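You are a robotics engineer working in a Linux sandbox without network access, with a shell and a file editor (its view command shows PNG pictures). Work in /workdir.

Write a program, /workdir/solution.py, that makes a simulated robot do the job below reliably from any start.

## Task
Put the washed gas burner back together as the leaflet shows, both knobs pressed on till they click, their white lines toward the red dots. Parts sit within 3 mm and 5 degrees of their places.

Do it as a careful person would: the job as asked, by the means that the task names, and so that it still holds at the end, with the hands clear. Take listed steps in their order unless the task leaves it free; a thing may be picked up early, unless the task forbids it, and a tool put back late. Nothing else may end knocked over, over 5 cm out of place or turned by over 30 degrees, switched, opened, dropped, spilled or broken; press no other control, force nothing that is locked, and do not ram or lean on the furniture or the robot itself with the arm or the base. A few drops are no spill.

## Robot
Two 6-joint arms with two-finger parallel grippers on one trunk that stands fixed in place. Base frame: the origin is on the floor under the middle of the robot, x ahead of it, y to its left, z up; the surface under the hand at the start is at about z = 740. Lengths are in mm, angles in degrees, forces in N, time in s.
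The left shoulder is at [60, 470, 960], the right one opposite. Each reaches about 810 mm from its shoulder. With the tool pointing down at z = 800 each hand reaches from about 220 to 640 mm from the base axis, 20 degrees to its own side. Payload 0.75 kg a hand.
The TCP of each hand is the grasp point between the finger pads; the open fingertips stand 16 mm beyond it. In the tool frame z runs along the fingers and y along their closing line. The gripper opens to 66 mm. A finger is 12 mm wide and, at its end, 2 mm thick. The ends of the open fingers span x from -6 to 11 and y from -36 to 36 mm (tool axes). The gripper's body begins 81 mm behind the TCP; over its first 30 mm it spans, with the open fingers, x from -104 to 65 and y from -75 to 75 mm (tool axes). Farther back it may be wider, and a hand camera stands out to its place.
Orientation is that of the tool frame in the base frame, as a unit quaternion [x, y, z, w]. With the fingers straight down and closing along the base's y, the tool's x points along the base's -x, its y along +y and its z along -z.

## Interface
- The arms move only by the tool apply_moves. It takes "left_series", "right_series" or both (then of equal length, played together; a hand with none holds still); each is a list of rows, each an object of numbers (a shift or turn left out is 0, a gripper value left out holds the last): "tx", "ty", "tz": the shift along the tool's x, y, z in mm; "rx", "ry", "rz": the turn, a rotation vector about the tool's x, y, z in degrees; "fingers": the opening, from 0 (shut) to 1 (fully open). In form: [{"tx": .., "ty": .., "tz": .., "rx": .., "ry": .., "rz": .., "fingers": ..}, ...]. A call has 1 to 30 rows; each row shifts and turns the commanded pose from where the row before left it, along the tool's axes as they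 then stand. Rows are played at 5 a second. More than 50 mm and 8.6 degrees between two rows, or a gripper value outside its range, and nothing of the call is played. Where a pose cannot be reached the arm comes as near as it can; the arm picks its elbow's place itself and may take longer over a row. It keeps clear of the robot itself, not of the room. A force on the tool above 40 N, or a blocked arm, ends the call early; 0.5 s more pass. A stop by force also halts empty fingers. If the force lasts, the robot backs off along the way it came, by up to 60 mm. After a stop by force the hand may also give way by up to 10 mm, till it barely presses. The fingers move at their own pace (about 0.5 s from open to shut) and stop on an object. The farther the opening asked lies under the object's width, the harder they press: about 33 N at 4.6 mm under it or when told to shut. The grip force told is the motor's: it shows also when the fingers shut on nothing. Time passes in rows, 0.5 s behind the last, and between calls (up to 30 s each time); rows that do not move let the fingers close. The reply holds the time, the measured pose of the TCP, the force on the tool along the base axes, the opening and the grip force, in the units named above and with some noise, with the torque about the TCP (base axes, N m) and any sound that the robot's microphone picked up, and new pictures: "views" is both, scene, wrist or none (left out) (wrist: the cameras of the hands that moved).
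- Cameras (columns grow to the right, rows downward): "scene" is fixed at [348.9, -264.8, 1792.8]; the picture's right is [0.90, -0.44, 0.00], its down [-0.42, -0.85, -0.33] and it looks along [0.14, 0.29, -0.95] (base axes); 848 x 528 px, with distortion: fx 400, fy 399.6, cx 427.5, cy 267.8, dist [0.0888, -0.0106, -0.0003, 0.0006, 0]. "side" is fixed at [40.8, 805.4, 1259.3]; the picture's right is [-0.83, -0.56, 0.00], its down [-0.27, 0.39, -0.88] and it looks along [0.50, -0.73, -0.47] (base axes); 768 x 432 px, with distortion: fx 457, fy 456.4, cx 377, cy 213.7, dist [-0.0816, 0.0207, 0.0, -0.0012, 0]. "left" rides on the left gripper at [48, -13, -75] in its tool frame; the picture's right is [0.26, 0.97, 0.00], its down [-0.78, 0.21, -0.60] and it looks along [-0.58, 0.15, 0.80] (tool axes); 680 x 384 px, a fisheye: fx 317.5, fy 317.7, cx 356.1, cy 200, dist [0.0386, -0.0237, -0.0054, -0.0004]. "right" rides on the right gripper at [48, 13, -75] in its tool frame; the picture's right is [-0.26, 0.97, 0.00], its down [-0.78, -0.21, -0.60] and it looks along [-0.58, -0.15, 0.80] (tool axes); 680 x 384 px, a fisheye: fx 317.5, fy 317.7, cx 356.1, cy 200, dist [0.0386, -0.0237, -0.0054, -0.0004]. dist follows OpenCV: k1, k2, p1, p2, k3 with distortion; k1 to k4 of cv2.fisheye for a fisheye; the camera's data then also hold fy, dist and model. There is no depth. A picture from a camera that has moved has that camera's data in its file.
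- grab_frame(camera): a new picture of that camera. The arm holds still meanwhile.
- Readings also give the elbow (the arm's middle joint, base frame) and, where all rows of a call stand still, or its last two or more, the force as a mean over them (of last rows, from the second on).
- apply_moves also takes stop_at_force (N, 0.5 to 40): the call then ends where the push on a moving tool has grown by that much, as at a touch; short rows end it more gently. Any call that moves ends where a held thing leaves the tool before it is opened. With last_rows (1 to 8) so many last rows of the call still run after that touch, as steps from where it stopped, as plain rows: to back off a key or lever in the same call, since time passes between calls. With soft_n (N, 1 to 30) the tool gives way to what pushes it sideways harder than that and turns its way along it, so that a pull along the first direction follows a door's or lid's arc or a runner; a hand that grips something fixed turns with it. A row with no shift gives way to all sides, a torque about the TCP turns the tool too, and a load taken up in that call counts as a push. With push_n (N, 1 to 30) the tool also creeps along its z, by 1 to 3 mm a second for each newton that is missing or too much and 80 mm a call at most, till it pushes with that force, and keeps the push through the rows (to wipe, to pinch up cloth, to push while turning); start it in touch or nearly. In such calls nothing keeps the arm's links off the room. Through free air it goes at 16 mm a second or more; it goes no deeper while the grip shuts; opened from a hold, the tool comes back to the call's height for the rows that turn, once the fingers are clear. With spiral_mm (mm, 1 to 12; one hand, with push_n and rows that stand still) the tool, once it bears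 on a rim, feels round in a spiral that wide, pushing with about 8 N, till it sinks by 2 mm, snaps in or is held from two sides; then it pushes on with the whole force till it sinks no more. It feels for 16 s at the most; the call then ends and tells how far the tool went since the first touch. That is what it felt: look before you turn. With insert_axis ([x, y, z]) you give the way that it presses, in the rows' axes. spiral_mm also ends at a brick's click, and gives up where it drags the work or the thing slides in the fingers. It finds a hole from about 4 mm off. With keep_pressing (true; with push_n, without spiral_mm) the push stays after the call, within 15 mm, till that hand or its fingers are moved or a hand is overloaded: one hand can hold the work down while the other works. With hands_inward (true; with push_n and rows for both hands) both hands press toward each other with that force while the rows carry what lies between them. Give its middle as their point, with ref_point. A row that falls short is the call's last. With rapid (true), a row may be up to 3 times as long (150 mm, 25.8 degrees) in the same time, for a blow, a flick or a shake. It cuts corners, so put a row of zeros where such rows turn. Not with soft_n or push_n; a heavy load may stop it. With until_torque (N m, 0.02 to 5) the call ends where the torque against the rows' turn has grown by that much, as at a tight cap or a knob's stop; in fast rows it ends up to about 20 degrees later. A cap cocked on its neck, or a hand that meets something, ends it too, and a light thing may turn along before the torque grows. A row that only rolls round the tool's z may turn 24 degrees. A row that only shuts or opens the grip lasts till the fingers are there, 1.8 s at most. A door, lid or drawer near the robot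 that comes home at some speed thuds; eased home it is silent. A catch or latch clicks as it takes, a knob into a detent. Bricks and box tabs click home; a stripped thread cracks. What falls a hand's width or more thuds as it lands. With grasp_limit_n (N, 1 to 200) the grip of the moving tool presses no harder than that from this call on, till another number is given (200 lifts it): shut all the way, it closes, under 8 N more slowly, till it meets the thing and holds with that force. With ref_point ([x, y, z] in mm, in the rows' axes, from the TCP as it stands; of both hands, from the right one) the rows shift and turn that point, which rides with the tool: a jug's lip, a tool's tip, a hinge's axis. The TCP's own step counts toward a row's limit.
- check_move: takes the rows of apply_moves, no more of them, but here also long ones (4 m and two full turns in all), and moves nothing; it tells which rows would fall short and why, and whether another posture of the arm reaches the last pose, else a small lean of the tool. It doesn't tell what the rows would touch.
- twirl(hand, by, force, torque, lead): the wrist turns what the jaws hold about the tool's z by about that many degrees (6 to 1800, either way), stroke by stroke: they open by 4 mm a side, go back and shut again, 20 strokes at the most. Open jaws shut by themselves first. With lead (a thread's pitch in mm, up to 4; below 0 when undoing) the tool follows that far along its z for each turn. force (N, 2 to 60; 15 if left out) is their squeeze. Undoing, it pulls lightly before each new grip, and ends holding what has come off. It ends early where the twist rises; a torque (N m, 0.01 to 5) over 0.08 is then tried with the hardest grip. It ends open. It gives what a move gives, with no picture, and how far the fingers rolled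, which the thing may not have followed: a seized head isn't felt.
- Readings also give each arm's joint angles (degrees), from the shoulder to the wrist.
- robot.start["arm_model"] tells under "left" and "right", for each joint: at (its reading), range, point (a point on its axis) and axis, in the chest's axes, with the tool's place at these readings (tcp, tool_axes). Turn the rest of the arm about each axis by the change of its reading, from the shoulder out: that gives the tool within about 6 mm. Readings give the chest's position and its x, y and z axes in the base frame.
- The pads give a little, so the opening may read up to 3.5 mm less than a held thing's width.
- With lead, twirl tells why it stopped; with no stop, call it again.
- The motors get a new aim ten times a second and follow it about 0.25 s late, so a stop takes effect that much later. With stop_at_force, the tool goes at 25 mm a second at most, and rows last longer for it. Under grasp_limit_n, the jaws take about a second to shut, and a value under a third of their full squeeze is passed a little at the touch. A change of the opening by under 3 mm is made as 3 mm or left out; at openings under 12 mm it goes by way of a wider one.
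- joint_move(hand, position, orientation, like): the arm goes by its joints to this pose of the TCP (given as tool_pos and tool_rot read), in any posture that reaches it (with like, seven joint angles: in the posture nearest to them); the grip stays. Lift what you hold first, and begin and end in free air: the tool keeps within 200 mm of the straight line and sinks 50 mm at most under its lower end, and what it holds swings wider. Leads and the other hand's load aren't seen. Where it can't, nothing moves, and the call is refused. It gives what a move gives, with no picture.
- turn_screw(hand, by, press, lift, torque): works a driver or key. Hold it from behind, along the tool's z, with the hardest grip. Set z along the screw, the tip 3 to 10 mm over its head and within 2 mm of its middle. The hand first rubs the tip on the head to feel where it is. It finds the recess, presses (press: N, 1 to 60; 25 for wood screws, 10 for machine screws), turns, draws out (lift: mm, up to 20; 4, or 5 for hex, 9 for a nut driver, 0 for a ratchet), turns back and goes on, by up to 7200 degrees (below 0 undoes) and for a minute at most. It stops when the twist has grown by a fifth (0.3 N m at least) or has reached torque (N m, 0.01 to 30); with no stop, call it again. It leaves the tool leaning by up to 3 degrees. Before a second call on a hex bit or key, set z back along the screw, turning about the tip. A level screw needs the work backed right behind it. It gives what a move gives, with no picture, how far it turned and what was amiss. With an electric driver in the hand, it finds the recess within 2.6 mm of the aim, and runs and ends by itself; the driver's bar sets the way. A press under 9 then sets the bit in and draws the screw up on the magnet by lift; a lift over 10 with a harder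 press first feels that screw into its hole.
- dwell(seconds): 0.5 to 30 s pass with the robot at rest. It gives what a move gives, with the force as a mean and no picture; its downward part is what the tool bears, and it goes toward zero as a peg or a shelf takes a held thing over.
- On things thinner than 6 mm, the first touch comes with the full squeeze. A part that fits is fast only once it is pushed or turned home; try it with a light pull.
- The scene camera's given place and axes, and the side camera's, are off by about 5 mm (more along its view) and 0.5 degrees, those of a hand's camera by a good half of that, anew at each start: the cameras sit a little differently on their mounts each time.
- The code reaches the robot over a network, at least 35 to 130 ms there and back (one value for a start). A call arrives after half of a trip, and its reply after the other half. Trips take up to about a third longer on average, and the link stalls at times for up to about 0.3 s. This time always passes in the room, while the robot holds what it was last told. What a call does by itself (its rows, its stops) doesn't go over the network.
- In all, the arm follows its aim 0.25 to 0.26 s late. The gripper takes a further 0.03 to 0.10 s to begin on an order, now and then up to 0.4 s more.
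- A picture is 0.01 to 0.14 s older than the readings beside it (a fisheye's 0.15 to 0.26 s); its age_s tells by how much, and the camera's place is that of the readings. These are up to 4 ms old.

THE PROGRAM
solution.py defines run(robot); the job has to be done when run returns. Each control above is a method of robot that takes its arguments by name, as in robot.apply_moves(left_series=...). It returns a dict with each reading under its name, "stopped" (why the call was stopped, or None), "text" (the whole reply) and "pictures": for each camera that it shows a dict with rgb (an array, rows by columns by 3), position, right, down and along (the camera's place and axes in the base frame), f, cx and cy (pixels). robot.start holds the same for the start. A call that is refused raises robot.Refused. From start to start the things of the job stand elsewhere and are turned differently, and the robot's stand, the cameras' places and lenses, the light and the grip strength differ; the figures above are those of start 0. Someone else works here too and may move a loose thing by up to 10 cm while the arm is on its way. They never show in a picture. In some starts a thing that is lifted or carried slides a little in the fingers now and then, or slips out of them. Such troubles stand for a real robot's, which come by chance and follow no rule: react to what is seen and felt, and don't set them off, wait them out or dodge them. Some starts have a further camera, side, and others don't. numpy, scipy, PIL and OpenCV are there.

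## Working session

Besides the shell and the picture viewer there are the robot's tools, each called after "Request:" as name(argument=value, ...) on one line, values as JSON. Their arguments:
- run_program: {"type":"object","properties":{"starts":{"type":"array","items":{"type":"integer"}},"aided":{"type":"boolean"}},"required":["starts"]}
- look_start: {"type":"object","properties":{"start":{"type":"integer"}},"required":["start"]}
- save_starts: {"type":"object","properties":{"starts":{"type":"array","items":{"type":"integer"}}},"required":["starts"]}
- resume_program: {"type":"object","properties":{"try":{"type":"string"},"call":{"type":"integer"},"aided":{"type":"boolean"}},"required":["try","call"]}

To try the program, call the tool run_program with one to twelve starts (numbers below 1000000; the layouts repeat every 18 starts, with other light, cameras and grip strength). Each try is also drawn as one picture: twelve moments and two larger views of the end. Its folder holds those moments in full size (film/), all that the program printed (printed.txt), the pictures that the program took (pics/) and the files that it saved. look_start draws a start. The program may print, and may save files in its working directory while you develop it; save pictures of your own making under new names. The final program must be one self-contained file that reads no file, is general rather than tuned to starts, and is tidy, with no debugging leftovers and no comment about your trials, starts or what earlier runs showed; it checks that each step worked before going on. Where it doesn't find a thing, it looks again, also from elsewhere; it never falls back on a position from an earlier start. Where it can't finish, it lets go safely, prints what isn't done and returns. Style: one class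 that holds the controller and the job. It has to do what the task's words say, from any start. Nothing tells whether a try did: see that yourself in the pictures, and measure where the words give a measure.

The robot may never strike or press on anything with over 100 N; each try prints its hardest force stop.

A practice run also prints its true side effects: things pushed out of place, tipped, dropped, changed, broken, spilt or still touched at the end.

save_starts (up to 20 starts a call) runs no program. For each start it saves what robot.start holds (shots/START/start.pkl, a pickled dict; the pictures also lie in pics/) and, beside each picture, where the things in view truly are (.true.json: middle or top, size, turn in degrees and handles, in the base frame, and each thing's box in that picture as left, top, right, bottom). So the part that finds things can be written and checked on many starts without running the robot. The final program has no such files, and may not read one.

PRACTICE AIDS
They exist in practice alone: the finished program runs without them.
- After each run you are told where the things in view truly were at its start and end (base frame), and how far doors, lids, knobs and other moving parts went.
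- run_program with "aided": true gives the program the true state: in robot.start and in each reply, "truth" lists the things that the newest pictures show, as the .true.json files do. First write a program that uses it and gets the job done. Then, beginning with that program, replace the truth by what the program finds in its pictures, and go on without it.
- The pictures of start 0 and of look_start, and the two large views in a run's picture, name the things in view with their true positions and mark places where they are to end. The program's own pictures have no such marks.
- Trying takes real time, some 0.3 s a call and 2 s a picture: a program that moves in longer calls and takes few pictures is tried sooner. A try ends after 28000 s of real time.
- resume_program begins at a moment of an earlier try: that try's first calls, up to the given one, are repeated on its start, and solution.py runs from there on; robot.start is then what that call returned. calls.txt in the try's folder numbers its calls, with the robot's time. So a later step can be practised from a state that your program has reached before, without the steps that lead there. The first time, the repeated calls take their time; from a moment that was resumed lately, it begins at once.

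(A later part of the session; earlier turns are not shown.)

View /workdir/v/a.png

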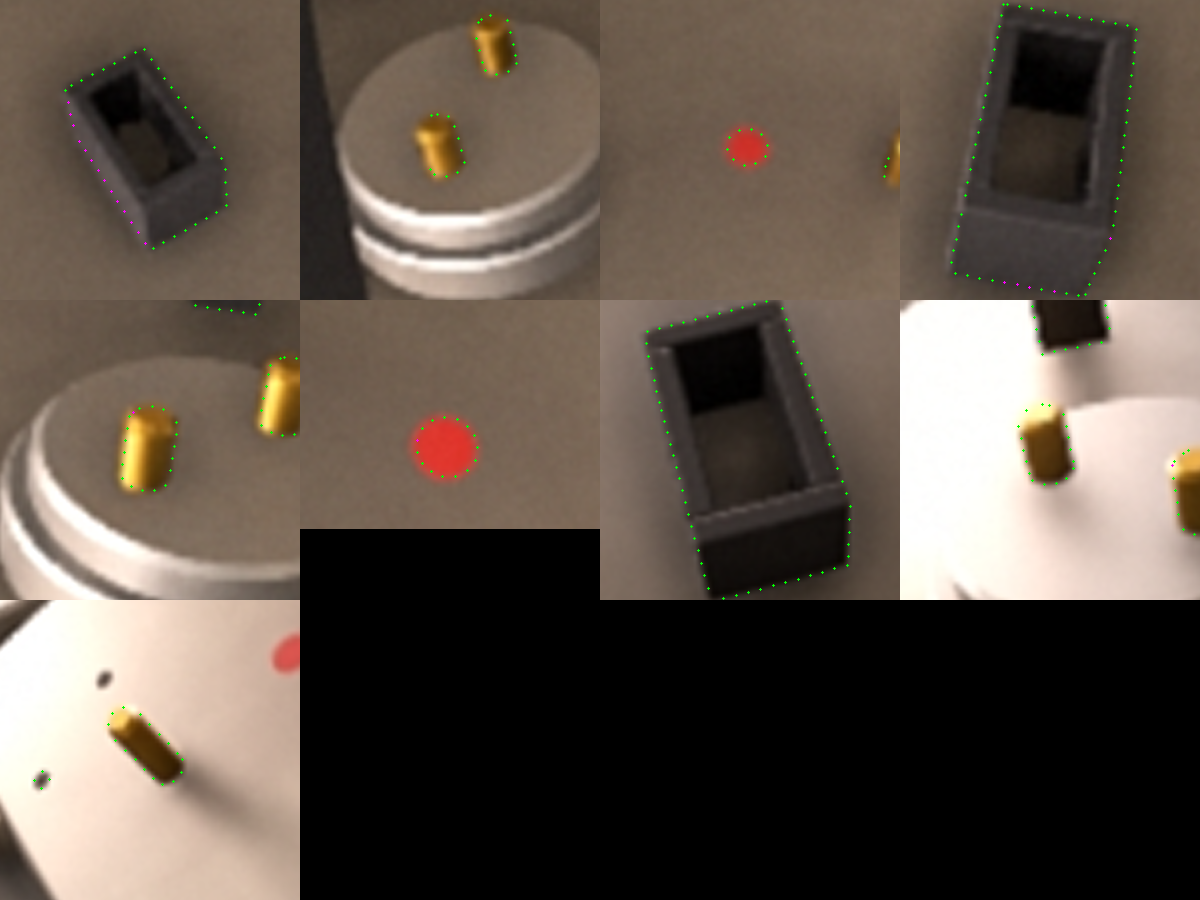

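```bash
cd /workdir; ls -la . dev runs shots | head -120
```

```text
.:
total 44
drwxr-xr-x  8 agent agent 4096 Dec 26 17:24 .
drwxr-xr-x 22 root  root  4096 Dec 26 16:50 ..
drwxr-xr-x  2 agent agent 4096 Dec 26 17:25 dev
drwxr-xr-x  2 agent agent 4096 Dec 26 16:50 pics
drwxr-xr-x  6 agent agent 4096 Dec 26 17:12 runs
drwxr-xr-x 20 agent agent 4096 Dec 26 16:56 shots
-rw-r--r--  1 agent agent 6250 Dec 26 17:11 solution.py
drwxr-xr-x  3 agent agent 4096 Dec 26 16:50 start0
drwxr-xr-x  2 agent agent 4096 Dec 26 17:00 v

dev:
total 8488
drwxr-xr-x 2 agent agent    4096 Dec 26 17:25 .
drwxr-xr-x 8 agent agent    4096 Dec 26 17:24 ..
-rw-r--r-- 1 agent agent 4284830 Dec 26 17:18 base.pkl
-rw-r--r-- 1 agent agent 4313603 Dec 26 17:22 base2.pkl
-rw-r--r-- 1 agent agent     476 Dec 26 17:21 basepar.pkl
-rw-r--r-- 1 agent agent    2311 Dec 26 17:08 common.py
-rw-r--r-- 1 agent agent    3273 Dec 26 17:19 errmodel.py
-rw-r--r-- 1 agent agent    1746 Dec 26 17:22 errmodel2.py
-rw-r--r-- 1 agent agent    2460 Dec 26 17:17 fitbase.py
-rw-r--r-- 1 agent agent    4582 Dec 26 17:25 fitparts.py
-rw-r--r-- 1 agent agent    1141 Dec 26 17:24 fric.py
-rw-r--r-- 1 agent agent     763 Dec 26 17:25 stiff.py
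-rw-r--r-- 1 agent agent     787 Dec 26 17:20 t1.py
-rw-r--r-- 1 agent agent     675 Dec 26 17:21 t2.py
-rw-r--r-- 1 agent agent   12904 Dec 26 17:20 vis.py
-rw-r--r-- 1 agent agent    1747 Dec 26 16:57 x1.py
-rw-r--r-- 1 agent agent    1557 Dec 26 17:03 x2.py
-rw-r--r-- 1 agent agent    2502 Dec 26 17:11 x3.py
-rw-r--r-- 1 agent agent    3731 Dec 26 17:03 xlib.py

runs:
total 24
drwxr-xr-x 6 agent agent 4096 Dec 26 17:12 .
drwxr-xr-x 8 agent agent 4096 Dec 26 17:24 ..
drwxr-xr-x 4 agent agent 4096 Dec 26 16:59 002_start0
drwxr-xr-x 4 agent agent 4096 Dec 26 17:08 003_start13
drwxr-xr-x 4 agent agent 4096 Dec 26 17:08 003_start3
drwxr-xr-x 4 agent agent 4096 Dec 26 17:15 004_start7

shots:
total 80
drwxr-xr-x 20 agent agent 4096 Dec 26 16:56 .
drwxr-xr-x  8 agent agent 4096 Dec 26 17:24 ..
drwxr-xr-x  3 agent agent 4096 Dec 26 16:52 0
drwxr-xr-x  3 agent agent 4096 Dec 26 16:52 1
drwxr-xr-x  3 agent agent 4096 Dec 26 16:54 10
drwxr-xr-x  3 agent agent 4096 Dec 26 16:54 11
drwxr-xr-x  3 agent agent 4096 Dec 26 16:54 12
drwxr-xr-x  3 agent agent 4096 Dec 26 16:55 13
drwxr-xr-x  3 agent agent 4096 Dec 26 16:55 14
drwxr-xr-x  3 agent agent 4096 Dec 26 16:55 15
drwxr-xr-x  3 agent agent 4096 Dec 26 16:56 16
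drwxr-xr-x  3 agent agent 4096 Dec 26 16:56 17
drwxr-xr-x  3 agent agent 4096 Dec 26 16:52 2
drwxr-xr-x  3 agent agent 4096 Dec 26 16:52 3
drwxr-xr-x  3 agent agent 4096 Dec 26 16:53 4
drwxr-xr-x  3 agent agent 4096 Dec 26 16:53 5
drwxr-xr-x  3 agent agent 4096 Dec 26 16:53 6
drwxr-xr-x  3 agent agent 4096 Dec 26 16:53 7
drwxr-xr-x  3 agent agent 4096 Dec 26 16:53 8
drwxr-xr-x  3 agent agent 4096 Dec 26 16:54 9
```

```bash
cd /workdir/dev; cat common.py xlib.py vis.py
```

```text
import pickle, json, numpy as np, cv2
from PIL import Image
def load(i): return pickle.load(open(f'/workdir/shots/{i}/start.pkl','rb'))
def truth(i,cam='scene'): return json.load(open(f'/workdir/shots/{i}/pics/000_{cam}.true.json'))['things']
def save(name,img): Image.fromarray(np.ascontiguousarray(img).astype(np.uint8)).save(f'/workdir/v/{name}.png')
def tile(ims,cols):
    h=max(i.shape[0] for i in ims); w=max(i.shape[1] for i in ims)
    rows=(len(ims)+cols-1)//cols
    out=np.zeros((rows*h,cols*w,3),np.uint8)
    for k,i in enumerate(ims):
        if i.ndim==2: i=np.dstack([i]*3)
        out[k//cols*h:k//cols*h+i.shape[0],k%cols*w:k%cols*w+i.shape[1]]=i
    return out
def runlog(name):
    import glob
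    d=sorted(glob.glob(f'/workdir/runs/{name}*'))[-1]
    return pickle.load(open(d+'/log.pkl','rb'))
def pics(L):
    out=[]
    for i,(n,k,r) in enumerate(L):
        for c,p in (r.get('pictures') or {}).items(): out.append((i,c,p))
    return out
def camT(p):
    R=np.array([p['right'],p['down'],p['along']],float).T
    u,_,v=np.linalg.svd(R); T=np.eye(4); T[:3,:3]=u@v; T[:3,3]=p['position']; return T
def proj_c(p,X):
    X=np.asarray(X,float); d=p['dist']
    x,y,z=X[...,0],X[...,1],X[...,2]
    if p['model']=='fisheye':
        r=np.hypot(x,y)+1e-9; t=np.arctan2(r,z); t2=t*t
        s=t*(1+t2*(d[0]+t2*(d[1]+t2*(d[2]+t2*d[3]))))/r
        u,v=x*s,y*s
    else:
        x=x/z;y=y/z;r2=x*x+y*y; k=1+r2*(d[0]+r2*(d[1]+r2*d[4]))
        u=x*k+2*d[2]*x*y+d[3]*(r2+2*x*x); v=y*k+d[2]*(r2+2*y*y)+2*d[3]*x*y
    return np.stack([p['cx']+p['f']*u,p['cy']+p['fy']*v],-1)
def proj(p,X,T=None):
    if T is None: T=camT(p)
    return proj_c(p,(np.asarray(X,float)-T[:3,3])@T[:3,:3])
def rays_c(p,uv):
    uv=np.asarray(uv,float); d=p['dist']
    a=np.stack([(uv[...,0]-p['cx'])/p['f'],(uv[...,1]-p['cy'])/p['fy']],-1)
    rd=np.linalg.norm(a,axis=-1)+1e-9; t=rd.copy()
    for _ in range(20):
        t2=t*t; t=rd/(1+t2*(d[0]+t2*(d[1]+t2*(d[2]+t2*d[3]))))
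    return np.concatenate([a*(np.sin(t)/rd)[...,None],np.cos(t)[...,None]],-1)
def rect(p,O,ex,ey,nx,ny,T=None):
    g=np.asarray(O,float)+np.arange(nx)[None,:,None]*np.asarray(ex,float)+np.arange(ny)[:,None,None]*np.asarray(ey,float)
    uv=proj(p,g,T).astype(np.float32)
    return cv2.remap(p['rgb'],uv[...,0],uv[...,1],cv2.INTER_CUBIC)
import pickle, time
import numpy as np
from scipy.spatial.transform import Rotation as Rot

def Rz(a):
    c,s=np.cos(np.radians(a)),np.sin(np.radians(a)); return np.array([[c,-s,0],[s,c,0],[0,0,1.]])
def Ry(a):
    c,s=np.cos(np.radians(a)),np.sin(np.radians(a)); return np.array([[c,0,s],[0,1.,0],[-s,0,c]])
def Rx(a):
    c,s=np.cos(np.radians(a)),np.sin(np.radians(a)); return np.array([[1.,0,0],[0,c,-s],[0,s,c]])
def down(yaw=0.0, lean=0.0, roll=0.0):
    return Rz(yaw)@Ry(-lean)@Rx(roll)@np.diag([-1.0,1.0,-1.0])
SH={'left':np.array([60,470,960.]),'right':np.array([60,-470,960.])}
SG={'left':np.array([-1,1,1,-1,1,-1.]),'right':np.ones(6)}
def fk(h,q):
    A=Rz(q[0])@Ry(q[1]); e=SH[h]+A@[60,0,300.]
    B=A@Ry(q[2]); w=e+300*B[:,2]
    R=B@Rz(q[3])@Ry(q[4])@Rz(q[5])
    return w+200*R[:,2],R
def ik(h,p,R):
    w=p-200*R[:,2]-SH[h]; r=np.hypot(w[0],w[1]); d=np.linalg.norm(w); L=np.hypot(60,300); o=np.degrees(np.arctan2(60,300))
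    if d>L+300-1e-6: return None
    q1=np.degrees(np.arctan2(w[1],w[0]))
    a=np.degrees(np.arccos((L*L+d*d-9e4)/(2*L*d))); b=180-np.degrees(np.arccos((L*L+9e4-d*d)/(2*L*300)))
    q2=np.degrees(np.arctan2(r,w[2]))-a-o; q3=b+o
    M=(Rz(q1)@Ry(q2+q3)).T@R
    q5=np.degrees(np.arccos(np.clip(M[2,2],-1,1))); q4=np.degrees(np.arctan2(M[1,2],M[0,2])); q6=np.degrees(np.arctan2(M[2,1],-M[2,0]))
    return np.array([q1,q2,q3,q4,q5,q6])
def okq(q):
    return q is not None and q[1]<68 and q[2]>22 and 12<q[4]<123 and abs(q[5])<170 and abs(q[3])<120
def qread(r,h):
    return np.array(r[h+'_joint angles'])[[0,1,3,4,5,6]]*SG[h]
def rpose(r,h):
    return np.array(r[h+'_tool_pos'],float),Rot.from_quat(r[h+'_tool_rot']).as_matrix()

class X:
    def __init__(s,robot):
        s.r=robot; s.last=robot.start; s.log=[('start',None,robot.start)]
        s.cmd={h:s.pose(h) for h in ('left','right')}
    def pose(s,h): return rpose(s.last,h)
    def call(s,name,**kw):
        r=getattr(s.r,name)(**kw)
        s.log.append((name,kw,r))
        if 'left_tool_pos' in r: s.last=r
        ex=[l for l in r['text'].split('\n') if not l.split(':')[0].startswith(('left_','right_','chest','clock','truth','taken','left joints','right joints'))]
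        if ex: print('   !!',ex)
        return r
    def rows(s,h,p,R,step=40,astep=8,n=None):
        p0,R0=s.cmd[h]
        rv=Rot.from_matrix(R0.T@R).as_rotvec()
        w0=p0-200*R0[:,2]; w1=p-200*R[:,2]
        ang=np.degrees(np.linalg.norm(rv))
        if n is None: n=max(1,int(np.ceil(max((np.linalg.norm(p-p0)+ang*ang/60)/step,ang/astep))))
        out=[];Rc=R0;pc=p0
        for k in range(1,n+1):
            Rn=R0@Rot.from_rotvec(rv*k/n).as_matrix(); pn=w0+(w1-w0)*k/n+200*Rn[:,2]
            d=Rc.T@(pn-pc); a=np.degrees(rv)/n
            out.append(dict(tx=d[0],ty=d[1],tz=d[2],rx=a[0],ry=a[1],rz=a[2]))
            Rc,pc=Rn,pn
        return [{k:float(v) for k,v in r.items()} for r in out]
    def go(s,h,p,R=None,fingers=None,hold=0,step=40,n=None,**kw):
        p=np.array(p,float)
        if R is None: R=s.cmd[h][1]
        q=ik(h,p,R)
        if not okq(q): print('SKIP',h,p,q); return None
        rows=s.rows(h,p,R,step=step,n=n)+[{} for _ in range(hold)]
        if fingers is not None: rows[0]['fingers']=fingers
        while rows:
            r=s.call('apply_moves',**{h+'_series':rows[:30]},**kw); rows=rows[30:]
        s.cmd[h]=(p,R); r['cmd']=(h,p,R)
        pm,Rm=s.pose(h)
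        print('t %.1f'%r['clock'],h,'cmd',p.round(0),'err',(pm-p).round(1),'dq',(qread(r,h)-q).round(1),'F',r[h+'_contact_force'],'op',r[h+'_opening'],r['stopped'] or '')
        return r
    def snap(s,c):
        r=s.call('grab_frame',camera=c); return r['pictures'][c]
    def dump(s,name='log.pkl'):
        pickle.dump(s.log,open(name,'wb'))
import numpy as np, cv2
from scipy.spatial.transform import Rotation as Rot
from scipy.ndimage import map_coordinates
from common import camT, proj_c, rays_c
from xlib import Rz,Ry,Rx
def pose(p=(0,0,0),R=None):
    T=np.eye(4); T[:3,3]=p
    if R is not None: T[:3,:3]=R
    return T
def inv(T): return pose(-T[:3,:3].T@T[:3,3],T[:3,:3].T)
def app(T,P): return np.asarray(P,float)@T[:3,:3].T+T[:3,3]
def twist(v): return pose(v[:3],Rot.from_rotvec(v[3:],degrees=True).as_matrix())
def untwist(T): return np.r_[T[:3,3],Rot.from_matrix(T[:3,:3]).as_rotvec(degrees=True)]
def unit(v): return v/(np.linalg.norm(v,axis=-1,keepdims=True)+1e-12)

def loft(rings,closed):
    """rings: (k,n,3); returns V and quads"""
    k,n,_=rings.shape; i,j=np.meshgrid(np.arange(k if closed else k-1),np.arange(n),indexing='ij')
    Q=np.stack([i*n+j,i*n+(j+1)%n,(i+1)%k*n+(j+1)%n,(i+1)%k*n+j],-1).reshape(-1,4)
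    return rings.reshape(-1,3),Q
def mesh(rings,kind,closed=False):
    V,Q=loft(rings,closed)
    N=unit(np.cross(V[Q[:,2]]-V[Q[:,0]],V[Q[:,3]]-V[Q[:,1]]))
    E={}
    for f,q in enumerate(Q):
        for a,b in zip(q,np.roll(q,-1)): E.setdefault((min(a,b),max(a,b)),[]).append((f,a,b))
    ed=np.array([[v[0][1],v[0][2],v[0][0],v[1][0]] for v in E.values() if len(v)==2])
    return dict(V=V,Q=Q,N=N,E=ed,kind=kind)
def lathe(profile,kind,at=(0,0,0),n=32,closed=False):
    """profile runs from bottom axis outward, up, and inward"""
    pr=np.array(profile,float); a=np.arange(n)*2*np.pi/n; r=np.maximum(pr[:,:1],1e-3)*(1+(np.pi/n)**2/3)
    return mesh(np.stack([r*np.cos(a),r*np.sin(a),pr[:,1:]+0*a],-1)+at,kind,closed)
def block(layers,kind,T=np.eye(4)):
    """layers: (x0,x1,halfy,z)"""
    rings=np.array([[[x0,-y,z],[x1,-y,z],[x1,y,z],[x0,y,z]] for x0,x1,y,z in layers],float)
    return mesh(app(T,rings),kind)
def box(x0,x1,y,z0,z1,kind,T=np.eye(4)):
    m=(x0+x1)/2
    return block([(m-1e-3,m+1e-3,1e-3,z0),(x0,x1,y,z0),(x0,x1,y,z1),(m-1e-3,m+1e-3,1e-3,z1)],kind,T)
def disc(r,at,kind): return lathe([(0,-0.01),(r,0),(0,0.01)],kind,at,n=16)

def outline(m,eye,step):
    """silhouette samples: edge vertex idx a,b, fraction t (edge runs so that the solid lies to a fixed side)"""
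    V,Q,N,E=m['V'],m['Q'],m['N'],m['E']
    front=np.einsum('ij,ij->i',N,eye-V[Q[:,0]])>0
    e=E[front[E[:,2]]!=front[E[:,3]]]
    ab=np.where(front[e[:,2]][:,None],e[:,:2],e[:,1::-1])
    ang=np.linalg.norm(unit(V[ab[:,0]]-eye)-unit(V[ab[:,1]]-eye),axis=1)
    cum=np.r_[0,np.cumsum(ang)]; s=np.arange(step/2,cum[-1],step)
    k=np.searchsorted(cum,s)-1
    return ab[k],(s-cum[k])/ang[k]
def hidden(m,eye,P,slack=0.0):
    V,Q,N=m['V']-eye,m['Q'],m['N']; D=P-eye
    c=V.mean(0); rad=np.linalg.norm(V-c,axis=1).max(); out=np.zeros(len(P),bool)
    near=np.linalg.norm(np.cross(unit(D),c),axis=1)<rad
    if not near.any(): return out
    off=np.einsum('ij,ij->i',N,V[Q[:,0]]); f=off<0; Q=Q[f]; D=D[near]
    hit=D@N[f].T<off[f]-slack
    for k in range(4): hit&=D@np.cross(V[Q[:,k]],V[Q[:,(k+1)%4]]).T<=0
    out[near]=hit.any(1); return out
def maps(p):
    if 'maps' not in p:
        c=p['rgb'].astype(np.float32); g=c.reshape(-1,3); ok=(g.min(1)>25)&(g.max(1)<245)
        w=np.exp(np.median(np.log(g[ok]/g[ok].mean(1,keepdims=True)),0)); c=c/w.astype(np.float32)
        c=cv2.GaussianBlur(c,(0,0),0.6); s=c.sum(2)+45
        gold=3*(c[...,0]*.6+c[...,1]*.4-c[...,2])/s
        p['maps']=dict(dark=-np.log(s+30)-1.0*np.minimum(gold,0.35),gold=gold,all=np.dstack([c,gold]).astype(np.float32),red=4*(c[...,0]-c[...,1])/s)
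    return p['maps']
def samp(im,uv):
    sh=uv.shape[:-1]; u=uv.reshape(-1,2).astype(np.float32)
    return map_coordinates(im,[u[:,1],u[:,0]],order=1,mode='nearest').reshape(sh)
def samples(p,T,meshes,others=(),step=3.0,mask=None):
    """T: object->camera."""
    eye=inv(T)[:3,3]; out=[]
    for mi,m in enumerate(meshes):
        if not m['kind']: continue
        ab,t=outline(m,eye,step/p['f'])
        if len(t)==0: continue
        A,B=m['V'][ab[:,0]],m['V'][ab[:,1]]; P=A+(B-A)*t[:,None]
        out.append((P,unit(B-A),np.full(len(t),mi),ab,t))
    P,D,M,ab,t=[np.concatenate(x) for x in zip(*out)]
    side=unit(np.cross(D,eye-P)); dist=np.linalg.norm(P-eye,axis=1,keepdims=True)
    probe=P+side*dist*1.2/p['f']
    ok=np.ones(len(P),bool); far=eye+(probe-eye)*3
    for mi,m in enumerate(meshes):
        ok&=~hidden(m,eye,probe,0.3)
        same=np.array([meshes[k]['kind']==m['kind'] for k in range(len(meshes))])[M]
        if m['kind']: ok[same]&=~hidden(m,eye,far[same])
    for To,ms in others:
        X=inv(To)@T
        for m in ms: ok&=~hidden(m,app(X,eye),app(X,probe),0.3)
    uv=proj_c(p,app(T,P)); n=unit(proj_c(p,app(T,probe))-uv)
    tg=unit(proj_c(p,app(T,P+0.1*D))-uv); n=unit(n-tg*np.sum(n*tg,1,keepdims=True))
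    h,w=p['rgb'].shape[:2]
    ok&=(uv[:,0]>4)&(uv[:,0]<w-5)&(uv[:,1]>4)&(uv[:,1]<h-5)
    if p['model']=='fisheye': ok&=np.hypot(uv[:,0]-p['cx'],uv[:,1]-p['cy'])<318
    if mask is not None: ok&=samp(mask,uv)<0.5
    return dict(P=P[ok],uv=uv[ok],n=n[ok],M=M[ok],ab=ab[ok],t=t[ok],kind=np.array([meshes[k]['kind'] for k in M[ok]]))
def strength(p,S,uv,n,kind):
    mp=maps(p)
    g=lambda k: samp(mp[k],uv-0.7*n)-samp(mp[k],uv+0.7*n)
    if kind=='any': return np.hypot(g('dark'),g('gold'))
    if kind=='steel': return np.hypot(g('dark'),3*np.minimum(g('gold'),0))
    return g(kind)
def ramp(x,a,b): return np.clip((x-a)/(b-a),0,1)
def seek(p,S,reach):
    mp=maps(p); d=np.arange(-reach-3,reach+3.01,0.25); n=S['n'][:,None]; tg=n[...,::-1]*[1,-1]
    uv=(S['uv'][:,None]+n*d[None,:,None]).astype(np.float32); tg=tg.astype(np.float32)
    c=sum(cv2.remap(mp['all'],uv+tg*a,None,cv2.INTER_CUBIC) for a in (-.8,0,.8))/3
    at=lambda x,k: x[:,10+k:x.shape[1]-10+k]
    d=d[10:-10]; rgb=c[...,:3]; hue=c[...,3]
    g=np.linalg.norm(at(rgb,-3)-at(rgb,3),axis=2)/(rgb.sum(2).mean(1,keepdims=True)*0.577+25)
    dark=-np.log(np.maximum(rgb.sum(2),0)+75)-np.minimum(hue,0.35); red=(rgb[...,0]-rgb[...,1])/(rgb.sum(2)+45)
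    gates=dict(dark=0.25+0.75*ramp(at(dark,-5)-at(dark,5),-0.03,0.08),
               gold=ramp(at(hue,7),0.65,0.35)*(0.3+0.7*ramp(np.maximum(at(hue,-5),at(hue,-10))-at(hue,7),0,0.2)),
               red=ramp(at(red,-5)-at(red,5),0,0.04),
               white=ramp(at(dark,5)-at(dark,-5),0,0.2),
               steel=0.5+0.5*ramp(at(hue,5)-at(hue,-5),-0.02,0.06))
    gate=np.ones_like(g)
    for kind in gates: gate[S['kind']==kind]=gates[kind][S['kind']==kind]
    pk=(g[:,1:-1]>=g[:,:-2])&(g[:,1:-1]>g[:,2:])
    sc=np.where(pk,np.sqrt(np.minimum(g[:,1:-1],0.35))*gate[:,1:-1]*np.exp(-0.5*(d[1:-1]/reach)**2),0); j=sc.argmax(1)+1; i=np.arange(len(j))
    a,b,c=g[i,j-1],g[i,j],g[i,j+1]
    return d[j]+0.25*np.clip(0.5*(a-c)/(a-2*b+c-1e-9),-1,1),np.where(sc.max(1)>0,b*gate[i,j],0)
def jac(p,T,S):
    J=np.zeros((len(S['P']),6))
    for k in range(6):
        v=np.zeros(6); v[k]=1e-2
        J[:,k]=np.sum((proj_c(p,app(T@twist(v),S['P']))-S['uv'])*S['n'],1)/1e-2
    return J
def fit(p,T0,meshes,sig,others=(),mask=None,reaches=(6,4,3,2,1.5,1.5),start=None):
    T=T0 if start is None else start; W=np.diag(1/np.array(sig,float)**2)
    for reach in reaches:
        S=samples(p,T,meshes,others,mask=mask)
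        if len(S['P'])<8: return T,0,S,np.zeros((6,6))
        off,st=seek(p,S,reach); J=jac(p,T,S); w0=np.clip((st-0.03)/0.12,0,1); x=np.zeros(6); e=untwist(inv(T0)@T)
        for it in range(6):
            r=off-J@x; w=w0/(1+(r/(0.3*reach))**2)**2
            H=J.T@(J*w[:,None]); x=np.linalg.solve(H+W,J.T@(w*off)-W@e)
        T=T@twist(x)
    S['off'],S['st'],S['w'],S['r']=off,st,w,off-J@x
    return T,np.mean((np.abs(S['r'])<1)&(st>0.05)),S,H
def score(p,S,shifts):
    tot=np.zeros(len(shifts))
    for kind in set(S['kind']):
        k=S['kind']==kind; uv=S['uv'][k][None]+shifts[:,None]; n=S['n'][k][None]
        tot+=np.clip(strength(p,S,uv,1.5*n,kind),-0.25,0.25).sum(1)
    return tot
def draw(p,S,z=2):
    im=cv2.resize(p['rgb'],None,fx=z,fy=z,interpolation=cv2.INTER_CUBIC)
    for i,u in enumerate(S['uv']):
        good='r' not in S or (abs(S['r'][i])<1 and S['st'][i]>0.05)
        x,y=np.round((u+0.5)*z-0.5).astype(int); cv2.circle(im,(int(x),int(y)),0 if z<3 else 1,(0,255,0) if good else (255,0,255),-1)
    return im
from xlib import rpose,qread
def reading(L,i):
    while 'left_tool_pos' not in L[i][2]: i-=1
    return L[i][2]
def mount(L,h):
    """nominal camera in tool frame"""
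    Ts=[]
    for i,(n,k,r) in enumerate(L):
        if h in (r.get('pictures') or {}): Ts.append(inv(pose(*rpose(reading(L,i),h)))@camT(r['pictures'][h]))
    d=np.median([untwist(inv(Ts[0])@T) for T in Ts],0); return Ts[0]@twist(d)
FING=[(-2,14,-1.0,3,17),(-9,17,-1,7,0),(-23,26,0,24,-39),(-27,35,1,27,-48),(-33,37,2,28,-60),(-33,30,3,28,-82)]
def finger_meshes(op):
    out=[]
    for s in (1,-1):
        rings=np.array([[[x0,y0,z],[x1,y0,z],[x1,y1,z],[x0,y1,z]] for x0,x1,y0,y1,z in FING],float)
        rings[...,1]=s*(rings[...,1]+op/2); out.append(rings)
    return out
def finger_mask(p,M,op,grow=6):
    m=np.zeros(p['rgb'].shape[:2],np.uint8); Mi=inv(M)
    for rings in finger_meshes(op):
        for a,b in zip(rings[:-1],rings[1:]):
            t=np.linspace(0,1,6)
            for t0,t1 in zip(t[:-1],t[1:]):
                q=np.array([a+(b-a)*t0,a+(b-a)*t1]); w=np.linspace(0,1,5)
                for w0,w1 in zip(w[:-1],w[1:]):
                    c=np.concatenate([q[:,[0,3]]+(q[:,[1,2]]-q[:,[0,3]])*ww for ww in (w0,w1)]).reshape(-1,3)
                    uv=proj_c(p,app(Mi,c)); cv2.fillConvexPoly(m,cv2.convexHull(np.round(uv).astype(np.int32)),1)
    return cv2.dilate(m,np.ones((2*grow+1,)*2,np.uint8)).astype(np.float32)
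def coarse(p,T,meshes,mask,span=40,rolls=(-6,-4,-2,0,2,4,6)):
    best=(-1e9,None); g=np.arange(-span,span+1,2.0); sh=np.stack(np.meshgrid(g,g),-1).reshape(-1,2)
    for roll in rolls:
        T1=twist([0,0,0,0,0,roll])@T
        S=samples(p,T1,meshes,step=5,mask=None)
        tot=np.zeros(len(sh))
        for kind in set(S['kind']):
            k=S['kind']==kind; uv=S['uv'][k][None]+sh[:,None]; n=S['n'][k][None]
            tot+=(np.clip(strength(p,S,uv,3*n,kind),-0.4,0.4)*(1-samp(mask,uv))).sum(1)*(3 if kind=='red' else 1)
        j=tot.argmax()
        if tot[j]>best[0]:
            c=S['uv'].mean(0); a,b=rays_c(p,c),rays_c(p,c+sh[j])
            best=(tot[j],pose(R=Rot.from_rotvec(np.cross(a,b)).as_matrix())@T1)
    return best[1]
def bundle(views,make,par,free,sig=(20,20,20,5,5,5),rounds=4,psig=3.0):
    """views: dict(p,T,mask)"""
    for it in range(rounds):
        ms=make(par); dm={k:make({**par,k:par[k]+0.02}) for k in free}
        A=np.eye(len(free))/psig**2; b=np.zeros(len(free)); rs=[]
        for v in views:
            p=v['p']; T,q,S,H=fit(p,v.get('T0',v['T']),ms,v.get('sig',sig),mask=v['mask'],reaches=(4,3,2) if it<rounds-2 else (2,1.5),start=v['T'],others=v.get('others',()))
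            v.update(T=T,q=q,S=S,H=H)
            if q<0.4: continue
            J=jac(p,T,S); K=np.zeros((len(J),len(free)))
            uv0=proj_c(p,app(T,S['P']))
            for c,k in enumerate(free):
                P=np.array([dm[k][m]['V'][a]*(1-t)+dm[k][m]['V'][bb]*t for m,(a,bb),t in zip(S['M'],S['ab'],S['t'])])
                K[:,c]=np.sum((proj_c(p,app(T,P))-uv0)*S['n'],1)/0.02
            J=np.stack([np.sum((proj_c(p,app(T@twist(e*1e-2),S['P']))-uv0)*S['n'],1)/1e-2 for e in np.eye(6)],1)
            w=S['w']; Hh=J.T@(J*w[:,None])+np.diag(1/np.array(v.get('sig',sig),float)**2); C=J.T@(K*w[:,None])
            A+=K.T@(K*w[:,None])-C.T@np.linalg.solve(Hh,C); b+=K.T@(w*S['r']); rs.append(np.sqrt(np.sum(w*S['r']**2)/w.sum()))
        d=np.linalg.solve(A,b)*1.3
        for k,x in zip(free,d): par[k]+=x
        print(it,len(rs),'rms %.2f'%np.mean(rs),'q %.2f'%np.mean([v['q'] for v in views]),' '.join('%s=%.2f'%(k,par[k]) for k in free))
    return par

def marks(p,T0,meshes,mask,sig,spans=(14,7)):
    T=T0; W=np.diag(1/np.array(sig,float)**2)
    for span in spans:
        S=samples(p,T,meshes,step=2,mask=mask); g=np.arange(-span,span+1,1.0); sh=np.stack(np.meshgrid(g,g),-1).reshape(-1,2)
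        P=[];U=[];w=[]
        for m in set(S['M']):
            k=S['M']==m
            if k.sum()<8 or np.linalg.norm(S['n'][k].mean(0))>0.35: continue
            sc=np.clip(strength(p,S,S['uv'][k][None]+sh[:,None],1.5*S['n'][k][None],meshes[m]['kind']),-.3,.3).mean(1)
            j=sc.argmax()
            if sc[j]<0.08: continue
            c=S['P'][k].mean(0); P.append(c); U.append(proj_c(p,app(T,c))+sh[j])
        if len(P)<2: return T
        P=np.array(P);U=np.array(U)
        for scale in (10,8,6,4,3,2,2):
            u=proj_c(p,app(T,P)); r=(U-u); J=np.stack([(proj_c(p,app(T@twist(e*1e-2),P))-u).ravel()/1e-2 for e in np.eye(6)],1)
            w=np.repeat(1/(1+(np.linalg.norm(r,axis=1)/scale)**2),2)
            T=T@twist(np.linalg.solve(J.T@(J*w[:,None])+W,J.T@(w*r.ravel())-W@untwist(inv(T0)@T)))
    return T
```

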